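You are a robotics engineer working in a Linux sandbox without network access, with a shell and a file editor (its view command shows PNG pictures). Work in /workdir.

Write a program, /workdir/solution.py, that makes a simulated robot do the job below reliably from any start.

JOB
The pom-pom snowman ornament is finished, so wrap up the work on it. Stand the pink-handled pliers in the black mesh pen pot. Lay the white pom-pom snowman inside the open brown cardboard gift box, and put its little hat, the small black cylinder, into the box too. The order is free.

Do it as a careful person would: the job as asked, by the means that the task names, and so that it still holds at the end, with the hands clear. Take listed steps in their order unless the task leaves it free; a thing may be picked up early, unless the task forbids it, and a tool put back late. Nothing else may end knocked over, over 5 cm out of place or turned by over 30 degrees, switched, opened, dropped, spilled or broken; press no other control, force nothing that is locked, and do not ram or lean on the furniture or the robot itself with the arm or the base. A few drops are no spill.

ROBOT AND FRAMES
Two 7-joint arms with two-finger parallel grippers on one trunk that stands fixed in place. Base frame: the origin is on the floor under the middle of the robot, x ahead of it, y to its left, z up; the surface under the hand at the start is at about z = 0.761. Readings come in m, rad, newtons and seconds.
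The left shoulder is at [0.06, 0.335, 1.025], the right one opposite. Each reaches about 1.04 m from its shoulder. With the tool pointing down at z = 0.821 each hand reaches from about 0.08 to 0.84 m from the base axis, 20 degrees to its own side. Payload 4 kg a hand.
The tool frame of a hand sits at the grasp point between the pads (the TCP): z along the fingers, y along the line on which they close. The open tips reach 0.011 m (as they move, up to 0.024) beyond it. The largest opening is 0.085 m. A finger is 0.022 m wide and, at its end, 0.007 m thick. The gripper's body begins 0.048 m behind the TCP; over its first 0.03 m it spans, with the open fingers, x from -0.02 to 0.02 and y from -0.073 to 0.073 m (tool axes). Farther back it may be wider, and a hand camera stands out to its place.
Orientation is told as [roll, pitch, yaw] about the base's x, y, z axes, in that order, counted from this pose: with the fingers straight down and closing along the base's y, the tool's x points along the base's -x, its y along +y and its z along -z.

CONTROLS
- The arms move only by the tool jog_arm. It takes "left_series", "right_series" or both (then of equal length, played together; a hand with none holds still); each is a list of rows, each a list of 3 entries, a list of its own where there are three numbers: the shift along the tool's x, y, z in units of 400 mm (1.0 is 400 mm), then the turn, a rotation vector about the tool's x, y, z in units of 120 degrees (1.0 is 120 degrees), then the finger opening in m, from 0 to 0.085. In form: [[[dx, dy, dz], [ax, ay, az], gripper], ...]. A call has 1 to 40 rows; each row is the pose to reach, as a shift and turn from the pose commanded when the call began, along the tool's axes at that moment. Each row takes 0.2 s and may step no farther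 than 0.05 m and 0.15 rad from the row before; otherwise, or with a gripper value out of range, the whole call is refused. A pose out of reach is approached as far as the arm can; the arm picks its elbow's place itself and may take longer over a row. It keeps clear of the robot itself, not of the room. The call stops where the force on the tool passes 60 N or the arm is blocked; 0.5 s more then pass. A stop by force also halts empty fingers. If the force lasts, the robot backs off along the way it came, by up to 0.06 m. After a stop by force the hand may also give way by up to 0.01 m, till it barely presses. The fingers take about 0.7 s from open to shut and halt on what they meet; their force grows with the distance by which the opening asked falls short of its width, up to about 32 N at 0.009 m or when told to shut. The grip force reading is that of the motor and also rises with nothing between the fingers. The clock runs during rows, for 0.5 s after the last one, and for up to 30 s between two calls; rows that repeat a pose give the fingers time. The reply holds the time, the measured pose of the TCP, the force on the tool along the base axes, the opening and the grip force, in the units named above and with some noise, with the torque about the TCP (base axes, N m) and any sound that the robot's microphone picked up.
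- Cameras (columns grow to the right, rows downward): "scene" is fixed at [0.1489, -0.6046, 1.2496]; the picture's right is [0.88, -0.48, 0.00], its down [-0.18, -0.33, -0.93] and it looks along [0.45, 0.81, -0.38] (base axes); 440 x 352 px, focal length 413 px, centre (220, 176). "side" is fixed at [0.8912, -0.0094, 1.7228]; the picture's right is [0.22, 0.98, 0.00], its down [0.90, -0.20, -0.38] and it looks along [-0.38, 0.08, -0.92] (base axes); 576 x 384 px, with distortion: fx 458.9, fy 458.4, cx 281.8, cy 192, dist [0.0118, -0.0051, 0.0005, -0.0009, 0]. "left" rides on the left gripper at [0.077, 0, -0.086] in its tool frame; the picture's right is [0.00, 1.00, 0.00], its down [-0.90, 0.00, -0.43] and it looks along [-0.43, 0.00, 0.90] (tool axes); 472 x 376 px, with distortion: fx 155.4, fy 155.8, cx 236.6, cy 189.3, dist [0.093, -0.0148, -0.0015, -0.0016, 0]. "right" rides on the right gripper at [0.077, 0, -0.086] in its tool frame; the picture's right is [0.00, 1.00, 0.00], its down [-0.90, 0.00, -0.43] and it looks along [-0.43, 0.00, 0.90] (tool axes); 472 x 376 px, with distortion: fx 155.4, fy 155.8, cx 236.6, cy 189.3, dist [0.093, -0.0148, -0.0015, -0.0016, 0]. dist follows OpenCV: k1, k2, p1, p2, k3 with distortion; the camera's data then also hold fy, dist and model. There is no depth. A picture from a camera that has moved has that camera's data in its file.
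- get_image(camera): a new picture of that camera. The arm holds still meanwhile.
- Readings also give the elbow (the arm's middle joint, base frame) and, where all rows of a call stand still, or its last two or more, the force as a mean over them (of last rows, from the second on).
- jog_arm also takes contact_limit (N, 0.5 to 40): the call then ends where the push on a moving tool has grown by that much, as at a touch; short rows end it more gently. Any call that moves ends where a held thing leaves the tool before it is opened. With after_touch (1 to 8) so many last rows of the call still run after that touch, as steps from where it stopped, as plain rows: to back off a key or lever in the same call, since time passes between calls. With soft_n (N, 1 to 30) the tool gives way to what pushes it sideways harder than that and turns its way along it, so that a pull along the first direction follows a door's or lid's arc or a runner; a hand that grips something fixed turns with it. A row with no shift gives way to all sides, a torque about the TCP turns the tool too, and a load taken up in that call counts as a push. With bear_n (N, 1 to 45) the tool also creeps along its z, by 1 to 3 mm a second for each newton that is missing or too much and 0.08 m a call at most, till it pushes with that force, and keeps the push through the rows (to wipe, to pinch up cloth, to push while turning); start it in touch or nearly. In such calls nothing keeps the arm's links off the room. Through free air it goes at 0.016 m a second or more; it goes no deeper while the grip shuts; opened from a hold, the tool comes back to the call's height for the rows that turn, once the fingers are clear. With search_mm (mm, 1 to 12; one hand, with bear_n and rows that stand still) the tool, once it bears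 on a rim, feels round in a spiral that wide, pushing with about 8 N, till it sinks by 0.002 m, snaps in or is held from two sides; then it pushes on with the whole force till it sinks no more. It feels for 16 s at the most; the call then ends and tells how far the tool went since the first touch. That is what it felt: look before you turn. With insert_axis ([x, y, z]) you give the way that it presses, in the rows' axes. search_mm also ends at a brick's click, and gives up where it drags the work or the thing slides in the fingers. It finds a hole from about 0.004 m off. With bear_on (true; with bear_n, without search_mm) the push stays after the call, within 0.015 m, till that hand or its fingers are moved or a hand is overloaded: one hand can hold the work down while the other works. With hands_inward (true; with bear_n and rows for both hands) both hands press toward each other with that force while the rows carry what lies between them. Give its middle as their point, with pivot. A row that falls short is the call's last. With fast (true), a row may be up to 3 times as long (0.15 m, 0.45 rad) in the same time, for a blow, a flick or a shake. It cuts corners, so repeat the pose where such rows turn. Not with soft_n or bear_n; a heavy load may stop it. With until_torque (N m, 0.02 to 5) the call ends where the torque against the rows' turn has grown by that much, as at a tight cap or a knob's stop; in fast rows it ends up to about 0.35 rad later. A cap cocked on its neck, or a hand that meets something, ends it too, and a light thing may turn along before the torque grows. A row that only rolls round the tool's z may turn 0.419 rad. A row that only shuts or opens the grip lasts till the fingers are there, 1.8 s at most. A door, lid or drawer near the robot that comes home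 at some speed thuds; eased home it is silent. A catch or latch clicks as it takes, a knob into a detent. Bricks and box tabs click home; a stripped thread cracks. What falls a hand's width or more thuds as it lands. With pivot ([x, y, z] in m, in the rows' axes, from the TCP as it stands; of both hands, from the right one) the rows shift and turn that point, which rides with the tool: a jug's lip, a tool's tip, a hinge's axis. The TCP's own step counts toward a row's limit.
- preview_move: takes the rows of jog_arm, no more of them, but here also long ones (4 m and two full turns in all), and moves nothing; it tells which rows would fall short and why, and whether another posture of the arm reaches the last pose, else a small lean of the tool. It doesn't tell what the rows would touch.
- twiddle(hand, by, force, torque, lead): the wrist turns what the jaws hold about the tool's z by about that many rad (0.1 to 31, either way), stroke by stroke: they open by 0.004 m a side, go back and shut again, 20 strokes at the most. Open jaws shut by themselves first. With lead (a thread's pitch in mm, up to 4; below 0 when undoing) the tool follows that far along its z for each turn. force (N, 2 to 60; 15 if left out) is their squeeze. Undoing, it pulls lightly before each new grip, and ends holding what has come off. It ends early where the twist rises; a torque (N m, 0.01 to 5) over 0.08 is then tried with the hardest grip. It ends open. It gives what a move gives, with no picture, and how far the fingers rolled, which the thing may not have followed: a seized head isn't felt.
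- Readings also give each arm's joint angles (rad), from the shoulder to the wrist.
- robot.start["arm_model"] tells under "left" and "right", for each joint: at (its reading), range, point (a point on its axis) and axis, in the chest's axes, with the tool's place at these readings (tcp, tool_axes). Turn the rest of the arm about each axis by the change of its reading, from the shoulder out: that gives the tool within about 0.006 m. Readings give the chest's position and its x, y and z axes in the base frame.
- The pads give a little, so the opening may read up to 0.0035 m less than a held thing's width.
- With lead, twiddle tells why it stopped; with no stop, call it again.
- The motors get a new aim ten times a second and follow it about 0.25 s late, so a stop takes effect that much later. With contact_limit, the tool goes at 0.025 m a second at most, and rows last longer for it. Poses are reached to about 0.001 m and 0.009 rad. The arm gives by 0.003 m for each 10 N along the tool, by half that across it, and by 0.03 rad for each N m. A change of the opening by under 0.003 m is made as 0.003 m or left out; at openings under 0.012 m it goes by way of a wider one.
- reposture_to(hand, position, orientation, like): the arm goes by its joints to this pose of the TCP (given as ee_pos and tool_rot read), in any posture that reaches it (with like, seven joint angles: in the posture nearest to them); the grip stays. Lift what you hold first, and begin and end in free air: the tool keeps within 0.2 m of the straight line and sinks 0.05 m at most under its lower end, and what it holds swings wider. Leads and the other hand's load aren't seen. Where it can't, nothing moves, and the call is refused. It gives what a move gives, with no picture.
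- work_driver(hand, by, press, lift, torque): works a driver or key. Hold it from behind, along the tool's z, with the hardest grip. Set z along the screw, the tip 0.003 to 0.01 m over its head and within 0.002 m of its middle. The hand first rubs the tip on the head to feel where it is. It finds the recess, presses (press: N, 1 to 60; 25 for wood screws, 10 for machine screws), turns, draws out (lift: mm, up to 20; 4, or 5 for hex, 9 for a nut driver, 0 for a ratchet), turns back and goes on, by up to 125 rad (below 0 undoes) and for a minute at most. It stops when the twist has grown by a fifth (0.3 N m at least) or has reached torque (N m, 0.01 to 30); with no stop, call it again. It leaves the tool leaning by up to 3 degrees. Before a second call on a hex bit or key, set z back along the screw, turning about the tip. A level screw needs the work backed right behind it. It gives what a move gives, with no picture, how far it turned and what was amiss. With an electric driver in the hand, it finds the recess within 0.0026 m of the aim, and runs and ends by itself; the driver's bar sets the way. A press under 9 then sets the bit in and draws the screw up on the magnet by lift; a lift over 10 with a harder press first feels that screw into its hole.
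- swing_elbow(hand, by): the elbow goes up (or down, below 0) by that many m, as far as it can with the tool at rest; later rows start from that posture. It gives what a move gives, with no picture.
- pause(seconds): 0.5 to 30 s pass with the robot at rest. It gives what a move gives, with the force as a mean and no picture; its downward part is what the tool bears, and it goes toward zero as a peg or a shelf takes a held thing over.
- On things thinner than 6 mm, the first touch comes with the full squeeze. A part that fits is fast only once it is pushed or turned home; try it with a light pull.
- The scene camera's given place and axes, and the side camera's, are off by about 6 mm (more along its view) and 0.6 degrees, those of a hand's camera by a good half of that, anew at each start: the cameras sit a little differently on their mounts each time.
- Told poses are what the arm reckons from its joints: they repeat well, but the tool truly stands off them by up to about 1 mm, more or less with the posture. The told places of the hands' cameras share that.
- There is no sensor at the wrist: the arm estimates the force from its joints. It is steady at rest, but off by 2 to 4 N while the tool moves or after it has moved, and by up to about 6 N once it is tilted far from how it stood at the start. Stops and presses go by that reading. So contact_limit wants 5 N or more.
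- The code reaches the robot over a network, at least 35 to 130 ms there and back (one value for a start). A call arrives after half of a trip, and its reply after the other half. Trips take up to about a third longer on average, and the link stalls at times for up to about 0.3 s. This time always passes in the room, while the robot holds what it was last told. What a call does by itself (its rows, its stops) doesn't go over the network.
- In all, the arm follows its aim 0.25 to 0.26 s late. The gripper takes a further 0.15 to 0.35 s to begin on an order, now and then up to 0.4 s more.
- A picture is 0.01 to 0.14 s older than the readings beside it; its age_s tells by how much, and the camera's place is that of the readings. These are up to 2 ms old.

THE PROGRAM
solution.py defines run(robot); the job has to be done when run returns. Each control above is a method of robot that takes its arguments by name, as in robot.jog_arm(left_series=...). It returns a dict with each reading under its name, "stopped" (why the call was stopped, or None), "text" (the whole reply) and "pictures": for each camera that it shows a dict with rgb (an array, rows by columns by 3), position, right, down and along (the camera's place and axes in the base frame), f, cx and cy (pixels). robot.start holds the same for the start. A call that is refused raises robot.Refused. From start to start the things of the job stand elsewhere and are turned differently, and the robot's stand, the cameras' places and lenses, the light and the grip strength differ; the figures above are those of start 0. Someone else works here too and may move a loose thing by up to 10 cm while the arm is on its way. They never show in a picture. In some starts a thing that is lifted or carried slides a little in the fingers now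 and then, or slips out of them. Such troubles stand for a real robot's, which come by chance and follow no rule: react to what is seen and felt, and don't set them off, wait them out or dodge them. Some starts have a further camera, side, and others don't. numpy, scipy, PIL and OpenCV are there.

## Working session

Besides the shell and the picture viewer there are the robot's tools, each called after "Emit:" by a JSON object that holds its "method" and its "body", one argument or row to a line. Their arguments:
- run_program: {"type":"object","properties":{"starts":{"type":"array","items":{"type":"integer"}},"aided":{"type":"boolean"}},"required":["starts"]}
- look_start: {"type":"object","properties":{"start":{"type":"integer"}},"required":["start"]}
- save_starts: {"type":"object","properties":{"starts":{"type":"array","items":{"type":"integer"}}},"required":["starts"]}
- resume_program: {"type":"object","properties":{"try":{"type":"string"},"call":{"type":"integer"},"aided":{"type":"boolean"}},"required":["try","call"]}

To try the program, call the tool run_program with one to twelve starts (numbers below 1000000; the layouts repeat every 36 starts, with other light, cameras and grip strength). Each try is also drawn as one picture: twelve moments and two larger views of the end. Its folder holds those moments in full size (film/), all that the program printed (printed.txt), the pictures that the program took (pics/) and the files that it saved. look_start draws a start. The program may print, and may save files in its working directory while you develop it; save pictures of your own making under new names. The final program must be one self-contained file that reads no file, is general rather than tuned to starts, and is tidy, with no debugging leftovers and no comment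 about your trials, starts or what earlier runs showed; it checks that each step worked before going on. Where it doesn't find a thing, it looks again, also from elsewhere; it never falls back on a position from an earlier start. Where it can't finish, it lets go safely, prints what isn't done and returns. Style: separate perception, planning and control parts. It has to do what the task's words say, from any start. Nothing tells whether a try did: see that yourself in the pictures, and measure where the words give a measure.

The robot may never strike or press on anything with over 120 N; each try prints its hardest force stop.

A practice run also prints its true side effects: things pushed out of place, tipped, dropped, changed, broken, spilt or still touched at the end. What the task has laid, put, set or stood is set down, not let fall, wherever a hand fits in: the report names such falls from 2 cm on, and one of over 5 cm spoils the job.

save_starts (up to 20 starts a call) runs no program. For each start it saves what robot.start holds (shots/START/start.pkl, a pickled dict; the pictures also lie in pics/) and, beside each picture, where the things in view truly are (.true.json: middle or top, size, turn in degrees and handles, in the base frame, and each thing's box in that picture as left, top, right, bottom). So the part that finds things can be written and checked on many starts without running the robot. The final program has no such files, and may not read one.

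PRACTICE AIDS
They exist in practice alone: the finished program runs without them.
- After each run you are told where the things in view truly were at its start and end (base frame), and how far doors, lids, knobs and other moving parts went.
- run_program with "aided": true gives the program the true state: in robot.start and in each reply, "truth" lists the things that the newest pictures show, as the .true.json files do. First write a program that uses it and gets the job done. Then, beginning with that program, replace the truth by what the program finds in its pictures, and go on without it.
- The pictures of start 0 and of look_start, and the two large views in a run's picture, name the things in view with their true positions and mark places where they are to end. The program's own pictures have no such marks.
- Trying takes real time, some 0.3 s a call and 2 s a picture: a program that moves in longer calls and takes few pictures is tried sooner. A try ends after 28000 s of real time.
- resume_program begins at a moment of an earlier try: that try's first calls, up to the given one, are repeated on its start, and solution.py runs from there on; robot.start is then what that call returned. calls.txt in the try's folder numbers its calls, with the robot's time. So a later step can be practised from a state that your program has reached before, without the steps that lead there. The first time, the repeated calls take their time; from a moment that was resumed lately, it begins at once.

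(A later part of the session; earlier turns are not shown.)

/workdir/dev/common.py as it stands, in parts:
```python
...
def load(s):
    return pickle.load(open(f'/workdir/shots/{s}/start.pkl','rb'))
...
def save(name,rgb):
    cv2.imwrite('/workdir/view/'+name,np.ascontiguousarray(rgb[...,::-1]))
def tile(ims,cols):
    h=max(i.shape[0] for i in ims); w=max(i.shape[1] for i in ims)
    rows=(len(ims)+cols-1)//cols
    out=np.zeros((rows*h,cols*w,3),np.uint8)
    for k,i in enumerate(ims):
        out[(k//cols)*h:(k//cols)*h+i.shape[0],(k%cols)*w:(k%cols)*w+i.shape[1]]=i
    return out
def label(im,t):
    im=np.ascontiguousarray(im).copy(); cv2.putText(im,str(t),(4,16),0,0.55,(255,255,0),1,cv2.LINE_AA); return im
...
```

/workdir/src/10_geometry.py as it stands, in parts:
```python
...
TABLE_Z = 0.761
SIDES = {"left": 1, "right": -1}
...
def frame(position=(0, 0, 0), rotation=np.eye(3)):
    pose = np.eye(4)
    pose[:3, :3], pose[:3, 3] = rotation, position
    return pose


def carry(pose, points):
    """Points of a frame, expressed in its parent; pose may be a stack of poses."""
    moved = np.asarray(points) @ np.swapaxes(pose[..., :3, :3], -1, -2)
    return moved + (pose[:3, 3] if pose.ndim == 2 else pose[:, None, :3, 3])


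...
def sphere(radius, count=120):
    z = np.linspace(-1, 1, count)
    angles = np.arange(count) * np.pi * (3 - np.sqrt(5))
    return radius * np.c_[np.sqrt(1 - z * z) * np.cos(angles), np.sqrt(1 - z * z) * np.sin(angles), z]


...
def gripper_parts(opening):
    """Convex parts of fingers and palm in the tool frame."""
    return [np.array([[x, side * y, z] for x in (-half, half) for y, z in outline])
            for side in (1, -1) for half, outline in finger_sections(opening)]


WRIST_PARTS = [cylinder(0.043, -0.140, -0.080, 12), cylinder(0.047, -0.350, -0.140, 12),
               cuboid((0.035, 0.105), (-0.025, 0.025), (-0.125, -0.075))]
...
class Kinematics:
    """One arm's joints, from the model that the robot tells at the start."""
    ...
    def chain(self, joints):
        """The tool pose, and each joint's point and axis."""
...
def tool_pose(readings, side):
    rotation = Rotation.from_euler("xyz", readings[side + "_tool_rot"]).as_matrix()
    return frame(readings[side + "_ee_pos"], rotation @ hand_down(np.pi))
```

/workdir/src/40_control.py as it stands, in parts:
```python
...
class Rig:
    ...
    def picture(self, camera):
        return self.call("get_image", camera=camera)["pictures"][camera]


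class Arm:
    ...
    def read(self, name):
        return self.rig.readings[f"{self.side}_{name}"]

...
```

Emit:
{"method": "run_program", "body": {
  "starts": [13,35,40,46,50,56,22,62,33,70],
  "aided": true
}}

```text
start 13: the program ran to its end; ended at 52 s after 35 calls; force stops 0; side effects: none; picture: runs/008_start13/film.png
truly, at the start (base frame, m): cutting pliers middle [0.399, 0.563, 0.766], turned 127.0 degrees; pen pot middle [0.668, 0.77, 0.81], turned -87.0 degrees; pom-pom snowman middle [0.535, 0.372, 0.784]; gift box top [0.607, 0.467, 0.765], turned -4.0 degrees; toy hat crown middle [0.464, 0.458, 0.772], turned 93.0 degrees; gift box middle [0.607, 0.467, 0.796], turned -4.0 degrees; pliers handle middle [0.415, 0.578, 0.766], turned to -0.0 degrees (shut 0.0, open 38.0); glue gun middle [0.556, 0.292, 0.81], turned 48.0 degrees; glue gun trigger middle [0.547, 0.281, 0.791], turned to -0.0 degrees (shut 0.0, open 16.0); ribbon spool middle [0.414, 0.7, 0.767], turned -24.0 degrees; checked ribbon middle [0.407, 0.697, 0.766], its own corners [[0.398, 0.723, 0.763], [0.375, 0.645, 0.761], [0.376, 0.645, 0.77], [0.398, 0.723, 0.772]], 36% lying open; pipe cleaner middle [0.526, 0.6, 0.763]; pipe cleaner middle [0.479, 0.705, 0.763]; grey second winding arch middle [0.464, 0.787, 0.769], turned to 0.0 degrees (shut 0.0, open 120.0); pom-pom maker middle [0.469, 0.8, 0.771], turned -15.0 degrees; grey first winding arch middle [0.474, 0.812, 0.769], turned to -0.0 degrees (shut 0.0, open 120.0)
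truly, at the end (base frame, m): cutting pliers middle [0.399, 0.563, 0.766], turned 127.0 degrees; pen pot middle [0.668, 0.77, 0.81], turned -87.0 degrees; pom-pom snowman middle [0.535, 0.372, 0.784]; gift box top [0.607, 0.467, 0.765], turned -4.0 degrees; toy hat crown middle [0.464, 0.458, 0.772], turned 93.0 degrees; gift box middle [0.607, 0.467, 0.796], turned -4.0 degrees; pipe cleaner middle [0.479, 0.705, 0.763]; pipe cleaner middle [0.526, 0.6, 0.763]; ribbon spool middle [0.414, 0.7, 0.767], turned -24.0 degrees; grey second winding arch middle [0.464, 0.787, 0.769], turned to 0.0 degrees (shut 0.0, open 120.0); pom-pom maker middle [0.469, 0.8, 0.771], turned -15.0 degrees; checked ribbon middle [0.407, 0.697, 0.766], its own corners [[0.398, 0.723, 0.763], [0.375, 0.645, 0.761], [0.376, 0.645, 0.77], [0.398, 0.723, 0.772]], 36% lying open; grey first winding arch middle [0.474, 0.812, 0.769], turned to -0.0 degrees (shut 0.0, open 120.0); pliers handle middle [0.415, 0.578, 0.766], turned to -0.0 degrees (shut 0.0, open 38.0); pom-pom maker middle [0.492, 0.847, 0.771], turned -70.0 degrees; brown first winding arch middle [0.508, 0.85, 0.769], turned to 0.0 degrees (shut 0.0, open 120.0)
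truly, parts that move: pliers handle turns from 0 (shut) to 38 (open) degrees: -0 at the start, -0 to -0 on the way, -0 at the end; glue gun trigger turns from 0 (shut) to 16 (open) degrees: -0 at the start, -0 to -0 on the way, -0 at the end; grey second winding arch turns from 0 (shut) to 120 (open) degrees: 0 at the start, 0 to 0 on the way, 0 at the end; grey first winding arch turns from 0 (shut) to 120 (open) degrees: -0 at the start, -0 to -0 on the way, -0 at the end; brown second winding arch turns from 0 (shut) to 120 (open) degrees: -0 at the start, -0 to -0 on the way, -0 at the end; wire stand turns from 0 (shut) to 100 (open) degrees: -0 at the start, -0 to -0 on the way, -0 at the end; heat switch slides from 0 (shut) to 5 (open) mm: -0 at the start, -0 to -0 on the way, -0 at the end; brown first winding arch turns from 0 (shut) to 120 (open) degrees: 0 at the start, 0 to 0 on the way, 0 at the end

start 35: the program ran to its end; ended at 52 s after 35 calls; force stops 0; side effects: none; picture: runs/008_start35/film.png
truly, at the start (base frame, m): cutting pliers middle [0.385, 0.55, 0.768], turned -122.0 degrees; pen pot middle [0.656, 0.779, 0.81], turned -162.0 degrees; pom-pom snowman middle [0.485, 0.372, 0.784]; gift box top [0.557, 0.491, 0.765], turned -162.0 degrees; toy hat crown middle [0.356, 0.32, 0.772], turned 122.0 degrees; gift box middle [0.557, 0.491, 0.796], turned -162.0 degrees; pliers handle middle [0.366, 0.56, 0.768], turned to 0.1 degrees (shut 0.0, open 38.0); glue gun middle [0.506, 0.292, 0.81], turned 48.0 degrees; glue gun trigger middle [0.497, 0.281, 0.791], turned to -0.0 degrees (shut 0.0, open 16.0); pipe cleaner middle [0.476, 0.601, 0.763]; ribbon spool middle [0.364, 0.7, 0.767], turned -24.0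 degrees; checked ribbon middle [0.357, 0.697, 0.766], its own corners [[0.348, 0.723, 0.763], [0.325, 0.645, 0.761], [0.326, 0.645, 0.77], [0.348, 0.723, 0.772]], 36% lying open
truly, at the end (base frame, m): cutting pliers middle [0.385, 0.55, 0.768], turned -122.0 degrees; pen pot middle [0.656, 0.779, 0.81], turned -162.0 degrees; pom-pom snowman middle [0.485, 0.372, 0.784]; gift box top [0.557, 0.491, 0.765], turned -162.0 degrees; toy hat crown middle [0.356, 0.32, 0.772], turned 122.0 degrees; gift box middle [0.557, 0.491, 0.796], turned -162.0 degrees; pipe cleaner middle [0.476, 0.601, 0.763]; pipe cleaner middle [0.429, 0.705, 0.763]; grey second winding arch middle [0.414, 0.787, 0.769], turned to 0.0 degrees (shut 0.0, open 120.0); pom-pom maker middle [0.419, 0.8, 0.771], turned -15.0 degrees; grey first winding arch middle [0.424, 0.812, 0.769], turned to -0.0 degrees (shut 0.0, open 120.0); ribbon spool middle [0.364, 0.7, 0.767], turned -24.0 degrees; checked ribbon middle [0.357, 0.697, 0.766], its own corners [[0.348, 0.723, 0.763], [0.325, 0.645, 0.761], [0.326, 0.645, 0.77], [0.348, 0.723, 0.772]], 36% lying open; brown first winding arch middle [0.458, 0.85, 0.769], turned to 0.0 degrees (shut 0.0, open 120.0); yarn end middle [0.664, 0.548, 0.776]; pom-pom maker middle [0.442, 0.847, 0.771], turned -70.0 degrees
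truly, parts that move: pliers handle turns from 0 (shut) to 38 (open) degrees: 0.1 at the start, 0.1 to 0.1 on the way, 0.1 at the end; glue gun trigger turns from 0 (shut) to 16 (open) degrees: -0 at the start, -0 to -0 on the way, -0 at the end; grey second winding arch turns from 0 (shut) to 120 (open) degrees: 0 at the start, 0 to 0 on the way, 0 at the end; grey first winding arch turns from 0 (shut) to 120 (open) degrees: -0 at the start, -0 to -0 on the way, -0 at the end; heat switch slides from 0 (shut) to 5 (open) mm: -0 at the start, -0 to -0 on the way, -0 at the end; wire stand turns from 0 (shut) to 100 (open) degrees: -0 at the start, -0 to -0 on the way, -0 at the end; brown second winding arch turns from 0 (shut) to 120 (open) degrees: -0 at the start, -0 to -0 on the way, -0 at the end; brown first winding arch turns from 0 (shut) to 120 (open) degrees: 0 at the start, 0 to 0 on the way, 0 at the end

start 40: the program ran to its end; ended at 63 s after 40 calls; force stops 0; side effects: none; picture: runs/008_start40/film.png
truly, at the start (base frame, m): cutting pliers middle [0.466, 0.049, 0.766], turned 48.0 degrees; pen pot middle [0.907, -0.043, 0.81], turned 147.0 degrees; pom-pom snowman middle [0.536, -0.151, 0.784]; gift box top [0.62, -0.108, 0.766], turned 133.0 degrees; toy hat crown middle [0.458, -0.09, 0.772], turned -142.0 degrees; gift box middle [0.621, -0.109, 0.797], turned 133.0 degrees; glue gun middle [0.494, -0.222, 0.81], turned 3.0 degrees; glue gun trigger middle [0.479, -0.223, 0.791], turned to -0.0 degrees (shut 0.0, open 16.0); pliers handle middle [0.483, 0.035, 0.766], turned to -0.0 degrees (shut 0.0, open 38.0); drip tile middle [0.572, -0.23, 0.763], turned -87.0 degrees
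truly, at the end (base frame, m): cutting pliers middle [0.466, 0.049, 0.766], turned 48.0 degrees; pen pot middle [0.907, -0.043, 0.81], turned 147.0 degrees; pom-pom snowman middle [0.536, -0.151, 0.784]; gift box top [0.62, -0.108, 0.766], turned 133.0 degrees; toy hat crown middle [0.458, -0.09, 0.772], turned -142.0 degrees; gift box middle [0.621, -0.109, 0.797], turned 133.0 degrees; yarn ball middle [0.808, -0.212, 0.806], turned -115.0 degrees; yarn end middle [0.786, -0.152, 0.776]; pipe cleaner middle [0.691, 0.017, 0.763]; pipe cleaner middle [0.731, 0.125, 0.763]; drip tile middle [0.572, -0.23, 0.763], turned -87.0 degrees; glue gun middle [0.494, -0.222, 0.81], turned 3.0 degrees; ribbon spool middle [0.682, 0.167, 0.767], turned -69.0 degrees; checked ribbon middle [0.674, 0.17, 0.766], its own corners [[0.687, 0.194, 0.763], [0.615, 0.156, 0.761], [0.616, 0.155, 0.77], [0.687, 0.194, 0.772]], 36% lying open; glue gun trigger middle [0.479, -0.223, 0.791], turned to -0.0 degrees (shut 0.0, open 16.0); grey second winding arch middle [0.778, 0.194, 0.769], turned to 0.0 degrees (shut 0.0, open 120.0)
truly, parts that move: glue gun trigger turns from 0 (shut) to 16 (open) degrees: -0 at the start, -0 to -0 on the way, -0 at the end; pliers handle turns from 0 (shut) to 38 (open) degrees: -0 at the start, -0 to -0 on the way, -0 at the end; grey second winding arch turns from 0 (shut) to 120 (open) degrees: 0 at the start, 0 to 0 on the way, 0 at the end; grey first winding arch turns from 0 (shut) to 120 (open) degrees: -0 at the start, -0 to -0 on the way, -0 at the end; brown second winding arch turns from 0 (shut) to 120 (open) degrees: -0 at the start, -0 to -0 on the way, -0 at the end; wire stand turns from 0 (shut) to 100 (open) degrees: -0 at the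 start, -0 to -0 on the way, -0 at the end; heat switch slides from 0 (shut) to 5 (open) mm: -0 at the start, -0 to -0 on the way, -0 at the end

start 46: the program ran to its end; ended at 64 s after 40 calls; force stops 0; side effects: none; picture: runs/008_start46/film.png
truly, at the start (base frame, m): cutting pliers middle [0.674, 0.15, 0.766], turned -66.0 degrees; pen pot middle [0.995, 0.014, 0.81], turned -38.0 degrees; pom-pom snowman middle [0.642, -0.115, 0.784]; gift box top [0.746, -0.069, 0.765], turned -69.0 degrees; toy hat crown middle [0.566, 0.079, 0.772], turned -132.0 degrees; gift box middle [0.746, -0.069, 0.796], turned -69.0 degrees; pliers handle middle [0.655, 0.14, 0.766], turned to 0.0 degrees (shut 0.0, open 38.0); glue gun middle [0.6, -0.187, 0.81], turned 3.0 degrees
truly, at the end (base frame, m): cutting pliers middle [0.674, 0.15, 0.766], turned -66.0 degrees; pen pot middle [0.995, 0.014, 0.81], turned -38.0 degrees; pom-pom snowman middle [0.642, -0.115, 0.784]; gift box top [0.746, -0.069, 0.765], turned -69.0 degrees; toy hat crown middle [0.566, 0.079, 0.772], turned -132.0 degrees; gift box middle [0.746, -0.069, 0.796], turned -69.0 degrees; pipe cleaner middle [0.797, 0.053, 0.763]; pipe cleaner middle [0.837, 0.16, 0.763]; ribbon spool middle [0.788, 0.202, 0.767], turned -69.0 degrees; checked ribbon middle [0.78, 0.205, 0.766], its own corners [[0.793, 0.23, 0.763], [0.721, 0.191, 0.761], [0.722, 0.191, 0.77], [0.793, 0.23, 0.772]], 36% lying open; grey second winding arch middle [0.884, 0.229, 0.769], turned to 0.0 degrees (shut 0.0, open 120.0); pom-pom maker middle [0.897, 0.234, 0.771], turned -60.0 degrees; yarn end middle [0.892, -0.117, 0.776]; grey first winding arch middle [0.909, 0.239, 0.769], turned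 to -0.0 degrees (shut 0.0, open 120.0); pliers handle middle [0.655, 0.14, 0.766], turned to 0.0 degrees (shut 0.0, open 38.0); pom-pom maker middle [0.946, 0.251, 0.771], turned -115.0 degrees
truly, parts that move: pliers handle turns from 0 (shut) to 38 (open) degrees: 0 at the start, 0 to 0 on the way, 0 at the end; grey second winding arch turns from 0 (shut) to 120 (open) degrees: 0 at the start, 0 to 0 on the way, 0 at the end; grey first winding arch turns from 0 (shut) to 120 (open) degrees: -0 at the start, -0 to -0 on the way, -0 at the end; glue gun trigger turns from 0 (shut) to 16 (open) degrees: -0 at the start, -0 to -0 on the way, -0 at the end; wire stand turns from 0 (shut) to 100 (open) degrees: -0 at the start, -0 to -0 on the way, -0 at the end; brown second winding arch turns from 0 (shut) to 120 (open) degrees: -0 at the start, -0 to -0 on the way, -0 at the end; brown first winding arch turns from 0 (shut) to 120 (open) degrees: 0 at the start, 0 to 0 on the way, 0 at the end

start 50: the program ran to its end; ended at 59 s after 39 calls; force stops 0; side effects: none; picture: runs/008_start50/film.png
truly, at the start (base frame, m): cutting pliers middle [0.733, 0.067, 0.767], turned -5.0 degrees; pen pot middle [0.814, 0.214, 0.81], turned -150.0 degrees; pom-pom snowman middle [0.685, -0.178, 0.784]; gift box top [0.724, -0.073, 0.766], turned 30.0 degrees; toy hat crown middle [0.56, -0.155, 0.772], turned -44.0 degrees; gift box middle [0.724, -0.073, 0.797], turned 30.0 degrees; checked ribbon middle [0.557, 0.147, 0.766], its own corners [[0.548, 0.173, 0.763], [0.525, 0.095, 0.761], [0.526, 0.095, 0.77], [0.548, 0.173, 0.772]], 37% lying open; ribbon spool middle [0.564, 0.15, 0.767], turned -24.0 degrees; grey second winding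 arch middle [0.613, 0.237, 0.769], turned to 0.0 degrees (shut 0.0, open 120.0); pipe cleaner middle [0.627, 0.158, 0.769]; pom-pom maker middle [0.619, 0.25, 0.771], turned -15.0 degrees; grey first winding arch middle [0.624, 0.262, 0.769], turned to -0.0 degrees (shut 0.0, open 120.0); brown second winding arch middle [0.626, 0.293, 0.769], turned to -0.0 degrees (shut 0.0, open 120.0); pom-pom maker middle [0.642, 0.297, 0.771], turned -70.0 degrees; brown first winding arch middle [0.658, 0.3, 0.769], turned to 0.0 degrees (shut 0.0, open 120.0)
truly, at the end (base frame, m): cutting pliers middle [0.733, 0.067, 0.767], turned -5.0 degrees; pen pot middle [0.814, 0.214, 0.81], turned -150.0 degrees; pom-pom snowman middle [0.685, -0.178, 0.784]; gift box top [0.724, -0.073, 0.766], turned 30.0 degrees; toy hat crown middle [0.56, -0.155, 0.772], turned -44.0 degrees; gift box middle [0.724, -0.073, 0.797], turned 30.0 degrees; pom-pom maker middle [0.619, 0.25, 0.771], turned -15.0 degrees; grey first winding arch middle [0.624, 0.262, 0.769], turned to -0.0 degrees (shut 0.0, open 120.0); grey second winding arch middle [0.613, 0.237, 0.769], turned to 0.0 degrees (shut 0.0, open 120.0); pom-pom maker middle [0.642, 0.297, 0.771], turned -70.0 degrees; brown first winding arch middle [0.658, 0.3, 0.769], turned to 0.0 degrees (shut 0.0, open 120.0); brown second winding arch middle [0.626, 0.293, 0.769], turned to -0.0 degrees (shut 0.0, open 120.0); pipe cleaner middle [0.627, 0.158, 0.769]; ribbon spool middle [0.564, 0.15, 0.767], turned -24.0 degrees; checked ribbon middle [0.557, 0.147, 0.766], its own corners [[0.548, 0.173, 0.763], [0.525, 0.095, 0.761], [0.526, 0.095, 0.77], [0.548, 0.173, 0.772]], 37% lying open; pipe cleaner middle [0.676, 0.05, 0.764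]
truly, parts that move: grey second winding arch turns from 0 (shut) to 120 (open) degrees: 0 at the start, 0 to 0 on the way, 0 at the end; grey first winding arch turns from 0 (shut) to 120 (open) degrees: -0 at the start, -0 to -0 on the way, -0 at the end; brown second winding arch turns from 0 (shut) to 120 (open) degrees: -0 at the start, -0 to -0 on the way, -0 at the end; brown first winding arch turns from 0 (shut) to 120 (open) degrees: 0 at the start, 0 to 0 on the way, 0 at the end; pliers handle turns from 0 (shut) to 38 (open) degrees: 0.1 at the start, 0.1 to 0.1 on the way, 0.1 at the end; clothes peg leg turns from 0 (shut) to 13 (open) degrees: -0 at the start, -0 to -0 on the way, -0 at the end; clothes peg leg turns from 0 (shut) to 13 (open) degrees: -0 at the start, -0 to -0 on the way, -0 at the end; wire stand turns from 0 (shut) to 100 (open) degrees: -0 at the start, -0 to -0 on the way, -0 at the end

start 56: the program ran to its end; ended at 72 s after 40 calls; force stops 0; side effects: none; picture: runs/008_start56/film.png
truly, at the start (base frame, m): cutting pliers middle [0.555, 0.102, 0.766], turned -35.0 degrees; pen pot middle [0.89, -0.02, 0.81], turned -122.0 degrees; pom-pom snowman middle [0.536, -0.151, 0.784]; gift box top [0.658, -0.106, 0.765], turned -45.0 degrees; toy hat crown middle [0.591, -0.032, 0.774], turned -7.0 degrees; gift box middle [0.658, -0.106, 0.796], turned -45.0 degrees; glue gun middle [0.494, -0.222, 0.81], turned 3.0 degrees; glue gun trigger middle [0.479, -0.223, 0.791], turned to -0.0 degrees (shut 0.0, open 16.0); drip tile middle [0.572, -0.23, 0.763], turned -87.0 degrees; pliers handle middle [0.544, 0.083, 0.766], turned to -0.0 degrees (shut 0.0, open 38.0)
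truly, at the end (base frame, m): cutting pliers middle [0.555, 0.102, 0.766], turned -35.0 degrees; pen pot middle [0.89, -0.02, 0.81], turned -122.0 degrees; pom-pom snowman middle [0.536, -0.151, 0.784]; gift box top [0.658, -0.106, 0.765], turned -45.0 degrees; toy hat crown middle [0.591, -0.032, 0.774], turned -7.0 degrees; gift box middle [0.658, -0.106, 0.796], turned -45.0 degrees; yarn end middle [0.786, -0.152, 0.776]; yarn ball middle [0.808, -0.212, 0.806], turned -115.0 degrees; pipe cleaner middle [0.691, 0.017, 0.763]; pipe cleaner middle [0.731, 0.125, 0.763]; drip tile middle [0.572, -0.23, 0.763], turned -87.0 degrees; ribbon spool middle [0.682, 0.167, 0.767], turned -69.0 degrees; glue gun middle [0.494, -0.222, 0.81], turned 3.0 degrees; pliers handle middle [0.544, 0.083, 0.766], turned to -0.0 degrees (shut 0.0, open 38.0); checked ribbon middle [0.674, 0.17, 0.766], its own corners [[0.687, 0.194, 0.763], [0.615, 0.156, 0.761], [0.616, 0.155, 0.77], [0.687, 0.194, 0.772]], 36% lying open; grey second winding arch middle [0.778, 0.194, 0.769], turned to 0.0 degrees (shut 0.0, open 120.0)
truly, parts that move: glue gun trigger turns from 0 (shut) to 16 (open) degrees: -0 at the start, -0 to -0 on the way, -0 at the end; pliers handle turns from 0 (shut) to 38 (open) degrees: -0 at the start, -0 to -0 on the way, -0 at the end; grey second winding arch turns from 0 (shut) to 120 (open) degrees: 0 at the start, 0 to 0 on the way, 0 at the end; grey first winding arch turns from 0 (shut) to 120 (open) degrees: -0 at the start, -0 to -0 on the way, -0 at the end; wire stand turns from 0 (shut) to 100 (open) degrees: -0 at the start, -0 to -0 on the way, -0 at the end; heat switch slides from 0 (shut) to 5 (open) mm: -0 at the start, -0 to -0 on the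 way, -0 at the end; brown second winding arch turns from 0 (shut) to 120 (open) degrees: -0 at the start, -0 to -0 on the way, -0 at the end

start 22: the program ran to its end; ended at 75 s after 42 calls; force stops 0; side effects: none; picture: runs/008_start22/film.png
truly, at the start (base frame, m): cutting pliers middle [0.817, 0.104, 0.768], turned -8.0 degrees; pen pot middle [0.94, 0.023, 0.81], turned 92.0 degrees; pom-pom snowman middle [0.571, -0.115, 0.784]; gift box top [0.702, -0.292, 0.765], turned -167.0 degrees; toy hat crown middle [0.417, -0.081, 0.772], turned -113.0 degrees; gift box middle [0.702, -0.292, 0.796], turned -167.0 degrees; glue gun middle [0.529, -0.187, 0.81], turned 3.0 degrees; drip tile middle [0.607, -0.195, 0.763], turned -87.0 degrees
truly, at the end (base frame, m): cutting pliers middle [0.817, 0.104, 0.768], turned -8.0 degrees; pen pot middle [0.94, 0.023, 0.81], turned 92.0 degrees; pom-pom snowman middle [0.571, -0.115, 0.784]; gift box top [0.702, -0.292, 0.765], turned -167.0 degrees; toy hat crown middle [0.417, -0.081, 0.772], turned -113.0 degrees; gift box middle [0.702, -0.292, 0.796], turned -167.0 degrees; pliers handle middle [0.815, 0.082, 0.769], turned to 0.2 degrees (shut 0.0, open 38.0); pipe cleaner middle [0.726, 0.053, 0.763]; pipe cleaner middle [0.766, 0.16, 0.763]; ribbon spool middle [0.717, 0.202, 0.767], turned -69.0 degrees; grey second winding arch middle [0.814, 0.229, 0.769], turned to 0.0 degrees (shut 0.0, open 120.0); checked ribbon middle [0.71, 0.205, 0.766], its own corners [[0.722, 0.23, 0.763], [0.651, 0.191, 0.761], [0.651, 0.191, 0.77], [0.722, 0.23, 0.772]], 36% lying open; pom-pom maker middle [0.826, 0.234, 0.771], turned -60.0 degrees; grey first winding arch middle [0.839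, 0.239, 0.769], turned to -0.0 degrees (shut 0.0, open 120.0); yarn end middle [0.821, -0.117, 0.776]; pom-pom maker middle [0.876, 0.251, 0.771], turned -115.0 degrees
truly, parts that move: grey second winding arch turns from 0 (shut) to 120 (open) degrees: 0 at the start, 0 to 0 on the way, 0 at the end; grey first winding arch turns from 0 (shut) to 120 (open) degrees: -0 at the start, -0 to -0 on the way, -0 at the end; brown second winding arch turns from 0 (shut) to 120 (open) degrees: -0 at the start, -0 to -0 on the way, -0 at the end; pliers handle turns from 0 (shut) to 38 (open) degrees: 0.2 at the start, 0.2 to 0.2 on the way, 0.2 at the end; wire stand turns from 0 (shut) to 100 (open) degrees: -0 at the start, -0 to -0 on the way, -0 at the end; glue gun trigger turns from 0 (shut) to 16 (open) degrees: -0 at the start, -0 to -0 on the way, -0 at the end; heat switch slides from 0 (shut) to 5 (open) mm: -0 at the start, -0 to -0 on the way, -0 at the end; brown first winding arch turns from 0 (shut) to 120 (open) degrees: 0 at the start, 0 to 0 on the way, 0 at the end

start 62: the program ran to its end; ended at 58 s after 40 calls; force stops 0; side effects: none; picture: runs/008_start62/film.png
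truly, at the start (base frame, m): cutting pliers middle [0.53, -0.031, 0.766], turned -62.0 degrees; pen pot middle [0.856, 0.147, 0.81], turned -169.0 degrees; pom-pom snowman middle [0.685, -0.178, 0.784]; gift box top [0.74, -0.06, 0.765], turned 0.0 degrees; toy hat crown middle [0.642, -0.078, 0.775], turned -152.0 degrees; gift box middle [0.74, -0.06, 0.796], turned 0.0 degrees; pliers handle middle [0.512, -0.043, 0.766], turned to -0.0 degrees (shut 0.0, open 38.0); glue gun middle [0.706, -0.258, 0.81], turned 48.0 degrees; glue gun trigger middle [0.696, -0.269, 0.791], turned to -0.0 degrees (shut 0.0, open 16.0); checked ribbon middle [0.557, 0.147, 0.766], its own corners [[0.548, 0.173, 0.763], [0.525, 0.095, 0.761], [0.526, 0.095, 0.77], [0.548, 0.173, 0.772]], 36% lying open; ribbon spool middle [0.564, 0.15, 0.767], turned -24.0 degrees
truly, at the end (base frame, m): cutting pliers middle [0.53, -0.031, 0.766], turned -62.0 degrees; pen pot middle [0.856, 0.147, 0.81], turned -169.0 degrees; pom-pom snowman middle [0.685, -0.178, 0.784]; gift box top [0.74, -0.06, 0.765], turned 0.0 degrees; toy hat crown middle [0.642, -0.078, 0.775], turned -152.0 degrees; gift box middle [0.74, -0.06, 0.796], turned 0.0 degrees; pipe cleaner middle [0.629, 0.155, 0.763]; pom-pom maker middle [0.619, 0.25, 0.771], turned -15.0 degrees; grey second winding arch middle [0.613, 0.237, 0.769], turned to 0.0 degrees (shut 0.0, open 120.0); grey first winding arch middle [0.624, 0.262, 0.769], turned to -0.0 degrees (shut 0.0, open 120.0); pom-pom maker middle [0.642, 0.297, 0.771], turned -70.0 degrees; brown first winding arch middle [0.658, 0.3, 0.769], turned to 0.0 degrees (shut 0.0, open 120.0); brown second winding arch middle [0.626, 0.293, 0.769], turned to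 -0.0 degrees (shut 0.0, open 120.0); ribbon spool middle [0.564, 0.15, 0.767], turned -24.0 degrees; pipe cleaner middle [0.676, 0.05, 0.763]; checked ribbon middle [0.557, 0.147, 0.766], its own corners [[0.548, 0.173, 0.763], [0.525, 0.095, 0.761], [0.526, 0.095, 0.77], [0.548, 0.173, 0.772]], 36% lying open
truly, parts that move: pliers handle turns from 0 (shut) to 38 (open) degrees: -0 at the start, -0 to -0 on the way, -0 at the end; glue gun trigger turns from 0 (shut) to 16 (open) degrees: -0 at the start, -0 to -0 on the way, -0 at the end; grey second winding arch turns from 0 (shut) to 120 (open) degrees: 0 at the start, 0 to 0 on the way, 0 at the end; grey first winding arch turns from 0 (shut) to 120 (open) degrees: -0 at the start, -0 to -0 on the way, -0 at the end; brown second winding arch turns from 0 (shut) to 120 (open) degrees: -0 at the start, -0 to -0 on the way, -0 at the end; brown first winding arch turns from 0 (shut) to 120 (open) degrees: 0 at the start, 0 to 0 on the way, 0 at the end; wire stand turns from 0 (shut) to 100 (open) degrees: -0 at the start, -0 to -0 on the way, -0 at the end; clothes peg leg turns from 0 (shut) to 13 (open) degrees: -0 at the start, -0 to -0 on the way, -0 at the end

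start 33: the program ran to its end; ended at 52 s after 39 calls; force stops 0; side effects: none; picture: runs/008_start33/film.png
truly, at the start (base frame, m): cutting pliers middle [0.852, -0.051, 0.769], turned 42.0 degrees; pen pot middle [0.993, -0.129, 0.81], turned -11.0 degrees; pom-pom snowman middle [0.606, -0.221, 0.784]; gift box top [0.728, -0.177, 0.765], turned -45.0 degrees; toy hat crown middle [0.509, -0.218, 0.772], turned 179.0 degrees; gift box middle [0.728, -0.177, 0.796], turned -45.0 degrees; glue gun middle [0.564, -0.293, 0.81], turned 3.0 degrees; glue gun trigger middle [0.55, -0.294, 0.791], turned to -0.0 degrees (shut 0.0, open 16.0); drip tile middle [0.643, -0.301, 0.763], turned -87.0 degrees
truly, at the end (base frame, m): cutting pliers middle [0.852, -0.051, 0.769], turned 42.0 degrees; pen pot middle [0.993, -0.129, 0.81], turned -11.0 degrees; pom-pom snowman middle [0.606, -0.221, 0.784]; gift box top [0.728, -0.177, 0.765], turned -45.0 degrees; toy hat crown middle [0.509, -0.218, 0.772], turned 179.0 degrees; gift box middle [0.728, -0.177, 0.796], turned -45.0 degrees; yarn ball middle [0.878, -0.283, 0.806], turned -115.0 degrees; yarn end middle [0.857, -0.223, 0.776]; pliers handle middle [0.868, -0.066, 0.766], turned to 0.0 degrees (shut 0.0, open 38.0); pipe cleaner middle [0.761, -0.053, 0.763]; pipe cleaner middle [0.802, 0.054, 0.763]; drip tile middle [0.643, -0.301, 0.763], turned -87.0 degrees; glue gun middle [0.564, -0.293, 0.81], turned 3.0 degrees; ribbon spool middle [0.753, 0.096, 0.767], turned -69.0 degrees; checked ribbon middle [0.745, 0.099, 0.766], its own corners [[0.757, 0.124, 0.763], [0.686, 0.085, 0.761], [0.686, 0.085, 0.77], [0.757, 0.124, 0.772]], 36% lying open; grey second winding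 arch middle [0.849, 0.123, 0.769], turned to 0.0 degrees (shut 0.0, open 120.0)
truly, parts that move: glue gun trigger turns from 0 (shut) to 16 (open) degrees: -0 at the start, -0 to -0 on the way, -0 at the end; grey second winding arch turns from 0 (shut) to 120 (open) degrees: 0 at the start, 0 to 0 on the way, 0 at the end; grey first winding arch turns from 0 (shut) to 120 (open) degrees: -0 at the start, -0 to -0 on the way, -0 at the end; brown second winding arch turns from 0 (shut) to 120 (open) degrees: -0 at the start, -0 to -0 on the way, -0 at the end; pliers handle turns from 0 (shut) to 38 (open) degrees: 0 at the start, 0 to 0 on the way, 0 at the end; heat switch slides from 0 (shut) to 5 (open) mm: -0 at the start, -0 to -0 on the way, -0 at the end; wire stand turns from 0 (shut) to 100 (open) degrees: -0 at the start, -0 to -0 on the way, -0 at the end; brown first winding arch turns from 0 (shut) to 120 (open) degrees: 0 at the start, 0 to 0 on the way, 0 at the end

start 70: the program ran to its end; ended at 61 s after 39 calls; force stops 0; side effects: none; picture: runs/008_start70/film.png
truly, at the start (base frame, m): cutting pliers middle [0.776, 0.227, 0.766], turned -176.0 degrees; pen pot middle [0.776, 0.143, 0.81], turned 2.0 degrees; pom-pom snowman middle [0.685, -0.178, 0.784]; gift box top [0.727, -0.08, 0.765], turned 175.0 degrees; toy hat crown middle [0.517, -0.162, 0.772], turned 61.0 degrees; gift box middle [0.727, -0.08, 0.796], turned 175.0 degrees; checked ribbon middle [0.557, 0.147, 0.766], its own corners [[0.548, 0.173, 0.763], [0.525, 0.095, 0.761], [0.526, 0.095, 0.77], [0.548, 0.173, 0.772]], 36% lying open; ribbon spool middle [0.564, 0.15, 0.767], turned -24.0 degrees; pipe cleaner middle [0.629,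 0.155, 0.763]; grey second winding arch middle [0.613, 0.237, 0.769], turned to 0.0 degrees (shut 0.0, open 120.0); pom-pom maker middle [0.619, 0.25, 0.771], turned -15.0 degrees; grey first winding arch middle [0.624, 0.262, 0.769], turned to -0.0 degrees (shut 0.0, open 120.0); brown second winding arch middle [0.626, 0.293, 0.769], turned to -0.0 degrees (shut 0.0, open 120.0); pom-pom maker middle [0.642, 0.297, 0.771], turned -70.0 degrees; pipe cleaner middle [0.676, 0.05, 0.763]; brown first winding arch middle [0.658, 0.3, 0.769], turned to 0.0 degrees (shut 0.0, open 120.0)
truly, at the end (base frame, m): cutting pliers middle [0.776, 0.227, 0.766], turned -176.0 degrees; pen pot middle [0.776, 0.143, 0.81], turned 2.0 degrees; pom-pom snowman middle [0.685, -0.178, 0.784]; gift box top [0.727, -0.08, 0.765], turned 175.0 degrees; toy hat crown middle [0.517, -0.162, 0.772], turned 61.0 degrees; gift box middle [0.727, -0.08, 0.796], turned 175.0 degrees; grey second winding arch middle [0.613, 0.237, 0.769], turned to 0.0 degrees (shut 0.0, open 120.0); pom-pom maker middle [0.619, 0.25, 0.771], turned -15.0 degrees; pipe cleaner middle [0.629, 0.155, 0.763]; ribbon spool middle [0.564, 0.15, 0.767], turned -24.0 degrees; grey first winding arch middle [0.624, 0.262, 0.769], turned to -0.0 degrees (shut 0.0, open 120.0); checked ribbon middle [0.557, 0.147, 0.766], its own corners [[0.548, 0.173, 0.763], [0.525, 0.095, 0.761], [0.526, 0.095, 0.77], [0.548, 0.173, 0.772]], 36% lying open; brown second winding arch middle [0.626, 0.293, 0.769], turned to -0.0 degrees (shut 0.0, open 120.0); pom-pom maker middle [0.642, 0.297, 0.771], turned -70.0 degrees; brown first winding arch middle [0.658, 0.3, 0.769], turned to 0.0 degrees (shut 0.0, open 120.0); pipe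 cleaner middle [0.676, 0.05, 0.763]
truly, parts that move: grey second winding arch turns from 0 (shut) to 120 (open) degrees: 0 at the start, 0 to 0 on the way, 0 at the end; grey first winding arch turns from 0 (shut) to 120 (open) degrees: -0 at the start, -0 to -0 on the way, -0 at the end; brown second winding arch turns from 0 (shut) to 120 (open) degrees: -0 at the start, -0 to -0 on the way, -0 at the end; brown first winding arch turns from 0 (shut) to 120 (open) degrees: 0 at the start, 0 to 0 on the way, 0 at the end; clothes peg leg turns from 0 (shut) to 13 (open) degrees: -0 at the start, -0 to -0 on the way, -0 at the end; clothes peg leg turns from 0 (shut) to 13 (open) degrees: -0 at the start, -0 to -0 on the way, -0 at the end; wire stand turns from 0 (shut) to 100 (open) degrees: -0 at the start, -0 to -0 on the way, -0 at the end; clothes peg leg turns from 0 (shut) to 13 (open) degrees: -0 at the start, -0 to -0 on the way, -0 at the end
```

```bash
cd /workdir && cat > /tmp/a.py <<'E'
import sys; sys.path.insert(0,'dev')
from common import *
L=pickle.load(open('runs/008_start50/log.pkl','rb'))
ims=[label(cv2.resize(e['pic']['rgb'],(472,376)),e['cam']+' '+e['tag']) for e in L['log']]
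save('a.png',tile(ims[:16],4))
E
python3 /tmp/a.py
```

```text
(no output)
```

View /workdir/view/a.png

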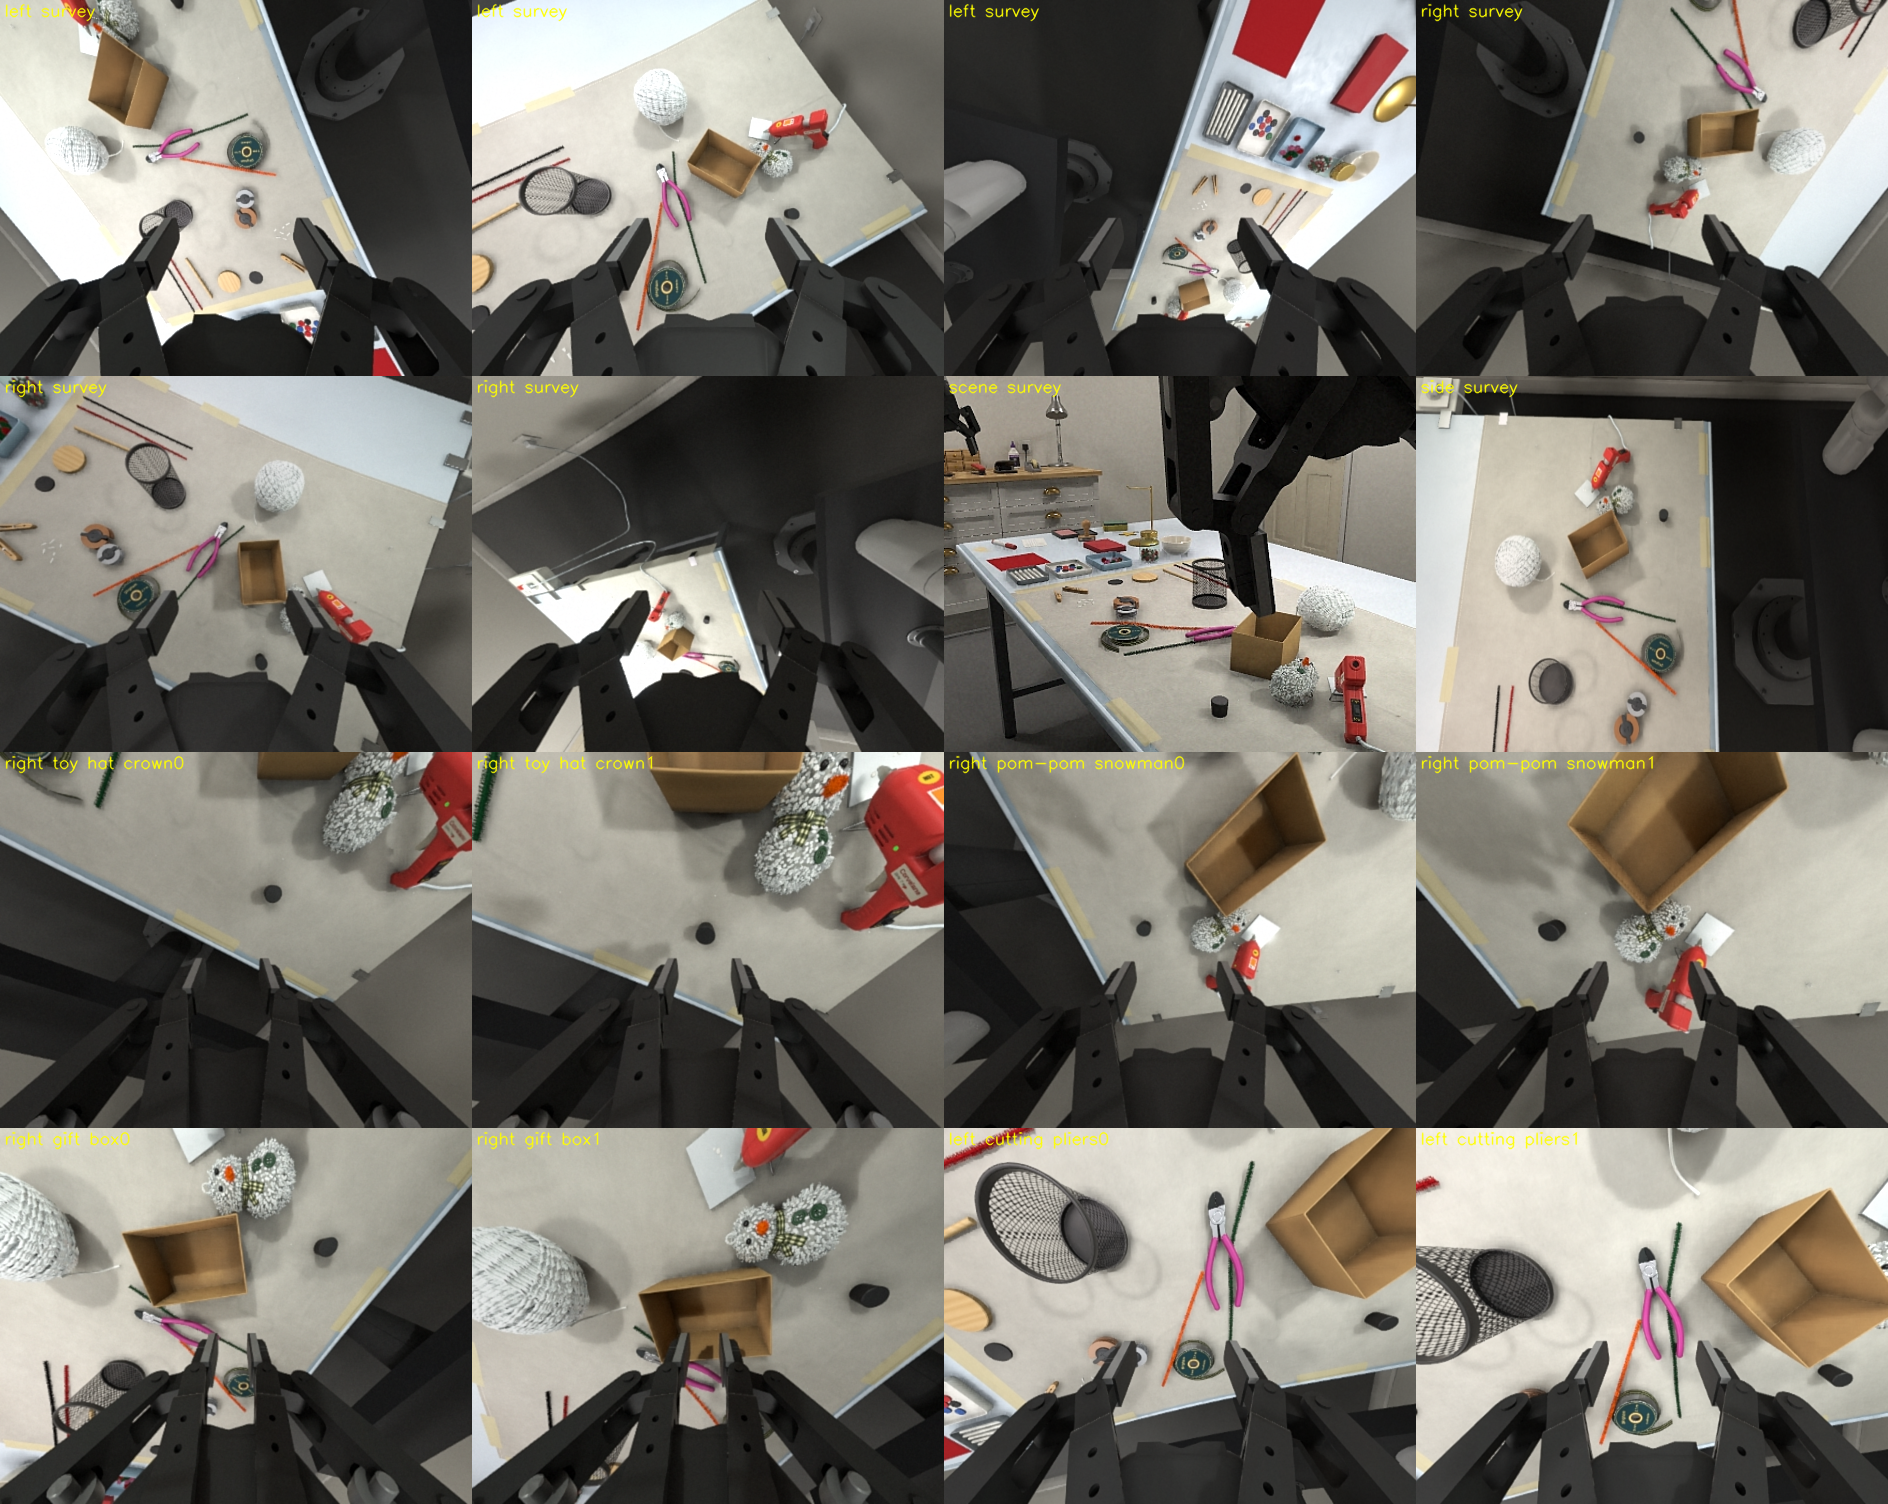

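```bash
cd /workdir && cat > src/20_views.py <<'E'
# ======================================================================================
# Perception
# ======================================================================================

def ramp(values, zero, one):
    """0 at one threshold, 1 at the other, linear between."""
    return np.clip((values - zero) / (one - zero), 0, 1).astype(np.float32)


def blur(image, sigma):
    return cv2.GaussianBlur(image, (0, 0), sigma)


def disc(radius):
    reach = int(np.ceil(radius))
    steps = np.arange(-reach, reach + 1)
    return (np.hypot(*np.meshgrid(steps, steps)) <= radius + 0.01).astype(np.uint8)


class Grid:
    """Square cells over a part of the table; rows run along x, columns along y."""

    def __init__(self, low, high, cell):
        self.low, self.cell = np.array(low[:2], float), cell
        xs, ys = (np.arange(a, b, cell) for a, b in zip(self.low, high))
        self.xy = np.stack(np.meshgrid(xs, ys, indexing="ij"), axis=-1)
        self.shape = self.xy.shape[:2]

    @classmethod
    def around(cls, centre, reach, cell):
        return cls(centre[:2] - reach, centre[:2] + reach, cell)

    def plane(self, z):
        return np.dstack([self.xy, np.full(self.shape, z)])

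    def index(self, points):
        cells = np.rint((points[..., :2] - self.low) / self.cell).astype(int)
        return tuple(np.clip(cells[..., k], 0, self.shape[k] - 1) for k in (0, 1))


class View:
    """An undistorted picture, its camera's place, and what each pixel looks like."""

    def __init__(self, name, picture, mounts, robot_parts):
        self.name, self.mounts = name, mounts
        axes = np.array([picture["right"], picture["down"], picture["along"]]).T
        self.told_pose = frame(picture["position"], Rotation.from_matrix(axes).as_matrix())
        self.focal = np.array([picture["f"], picture.get("fy", picture["f"])])
        self.centre = np.array([picture["cx"], picture["cy"]])
        lens = np.array([[self.focal[0], 0, self.centre[0]], [0, self.focal[1], self.centre[1]], [0, 0, 1]])
        self.shape = picture["rgb"].shape[:2]
        source = cv2.initUndistortRectifyMap(lens, np.array(picture.get("dist", np.zeros(5)), float), None,
                                             lens, self.shape[::-1], cv2.CV_32FC1)
        self.rgb = cv2.remap(np.float32(picture["rgb"]), *source, cv2.INTER_LINEAR, None, cv2.BORDER_REPLICATE)
        framed = cv2.remap(np.ones(self.shape, np.uint8), *source, cv2.INTER_NEAREST) > 0
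        margin = disc(5 if name in SIDES else 7)
        self.clear = framed & ~cv2.dilate(self.mask(robot_parts), margin).astype(bool)
        self.cues = colour_cues(self)

    @property
    def pose(self):
        return self.told_pose @ self.mounts[self.name]

    def project(self, points):
        """Pixels of points; those behind the camera land far outside the picture."""
        pose = self.pose
        local = (points - pose[:3, 3]) @ pose[:3, :3]
        return np.clip(local[..., :2] / np.maximum(local[..., 2:], 0.005) * self.focal, -2e4, 2e4) + self.centre

    def rays(self, pixels):
        """Directions of pixels in the camera's frame."""
        flat = (pixels - self.centre) / self.focal
        return np.concatenate([flat, np.ones(flat.shape[:-1] + (1,))], axis=-1)

    def depth(self, points):
        return (points - self.pose[:3, 3]) @ self.pose[:3, 2]

    def sample(self, image, points):
        """The image's values at a table of points, 0 outside the picture."""
        return cv2.remap(np.float32(image), np.float32(self.project(points)), None, cv2.INTER_LINEAR)

    def mask(self, parts):
        """The pixels covered by convex parts."""
        mask = np.zeros(self.shape, np.uint8)
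        for part in parts:
            if self.depth(part).max() > 0.02:
                outline = cv2.convexHull(np.float32(self.project(part)))
                cv2.fillConvexPoly(mask, np.int32(np.rint(outline * 16)), 1, shift=4)
        return mask


def robot_parts(readings, models, camera):
    """Convex parts of both arms, as far as they can hide something from this camera."""
    parts = []
    for side, model in models.items():
        tool = tool_pose(readings, side)
        hand = gripper_parts(min(readings[side + "_grip_width"], 0.085))
        parts += [carry(tool, part) for part in hand + WRIST_PARTS[:1 if camera == side else None]]
        if camera != side:
            joints = model.chain(np.array(readings[side + "_joint angles"]))[1][1::2]
            parts += [np.r_[a + sphere(0.075, 30), b + sphere(0.075, 30)] for a, b in zip(joints, joints[1:])]
    return parts


WORK_AREA = (0.15, -0.50), (1.15, 0.95)


def paper_colour(view):
    """The colour of the paper that covers the table: the commonest bright one in the work area."""
    plane = Grid((0.35, -0.30), (0.95, 0.80), 0.008).plane(TABLE_Z)
    colours = view.sample(blur(view.rgb, 1.0), plane)[view.sample(view.clear, plane) > 0.99]
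    if len(colours) < 50:
        return np.full(3, 180, np.float32)
    brightness = colours.mean(axis=1)
    colours = colours[brightness >= 0.6 * np.percentile(brightness, 90)]
    unclipped = colours[colours.max(axis=1) < 250]
    tint = np.median(unclipped if len(unclipped) > 0.1 * len(colours) else colours, axis=0)
    return np.float32(tint / tint.mean() * np.median(colours.mean(axis=1)))


def colour_cues(view):
    logs = np.log((view.rgb + 6) / (paper_colour(view) + 6))
    light = logs.mean(axis=2)
    smooth = blur(logs, 0.7)
    warm, yellow = smooth[..., 0] - smooth[..., 1], smooth[..., 1] - smooth[..., 2]
    return dict(light=light, warm=warm, yellow=yellow)
E
cat > dev/per.py <<'E'
import sys,glob,time,pickle
sys.path.insert(0,'/workdir/dev')
from common import save,tile,label
import common
for f in sorted(glob.glob('/workdir/src/[0-3]*.py')): exec(compile(open(f).read(),f,'exec'))
def logs():
    return sorted(glob.glob('/workdir/runs/007_start1/log.pkl')+glob.glob('/workdir/runs/007_start18/log.pkl')+glob.glob('/workdir/runs/008*/log.pkl'))
def load_views(path):
    L=pickle.load(open(path,'rb')); st=L['start']
    models={s:Kinematics(st,s) for s in SIDES}
    mounts={n:np.eye(4) for n in st['pictures']}
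    views=[]
    for n,p in st['pictures'].items():
        v=View(n,p,mounts,robot_parts(st,models,n)); v.tag='start'; views.append(v)
    for e in L['log']:
        v=View(e['cam'],e['pic'],mounts,robot_parts(e['readings'],models,e['cam'])); v.tag=e['tag']; views.append(v)
    return views,mounts,L['log'][-1]['truth']
def shown(v):
    im=np.clip(v.rgb,0,255).astype(np.uint8).copy()
    im[~v.clear]=im[~v.clear]*0.7+np.array([0,0,70])
    return im
E
cat > /tmp/a.py <<'E'
exec(open('/workdir/dev/per.py').read())
t=time.time(); views,mounts,T=load_views('runs/008_start56/log.pkl'); print(time.time()-t,len(views))
save('a.png',tile([label(cv2.resize(shown(v),(400,320)),v.name+' '+v.tag) for v in views[:20]],5))
E
python3 /tmp/a.py
```

```text
0.26633310317993164 21
```

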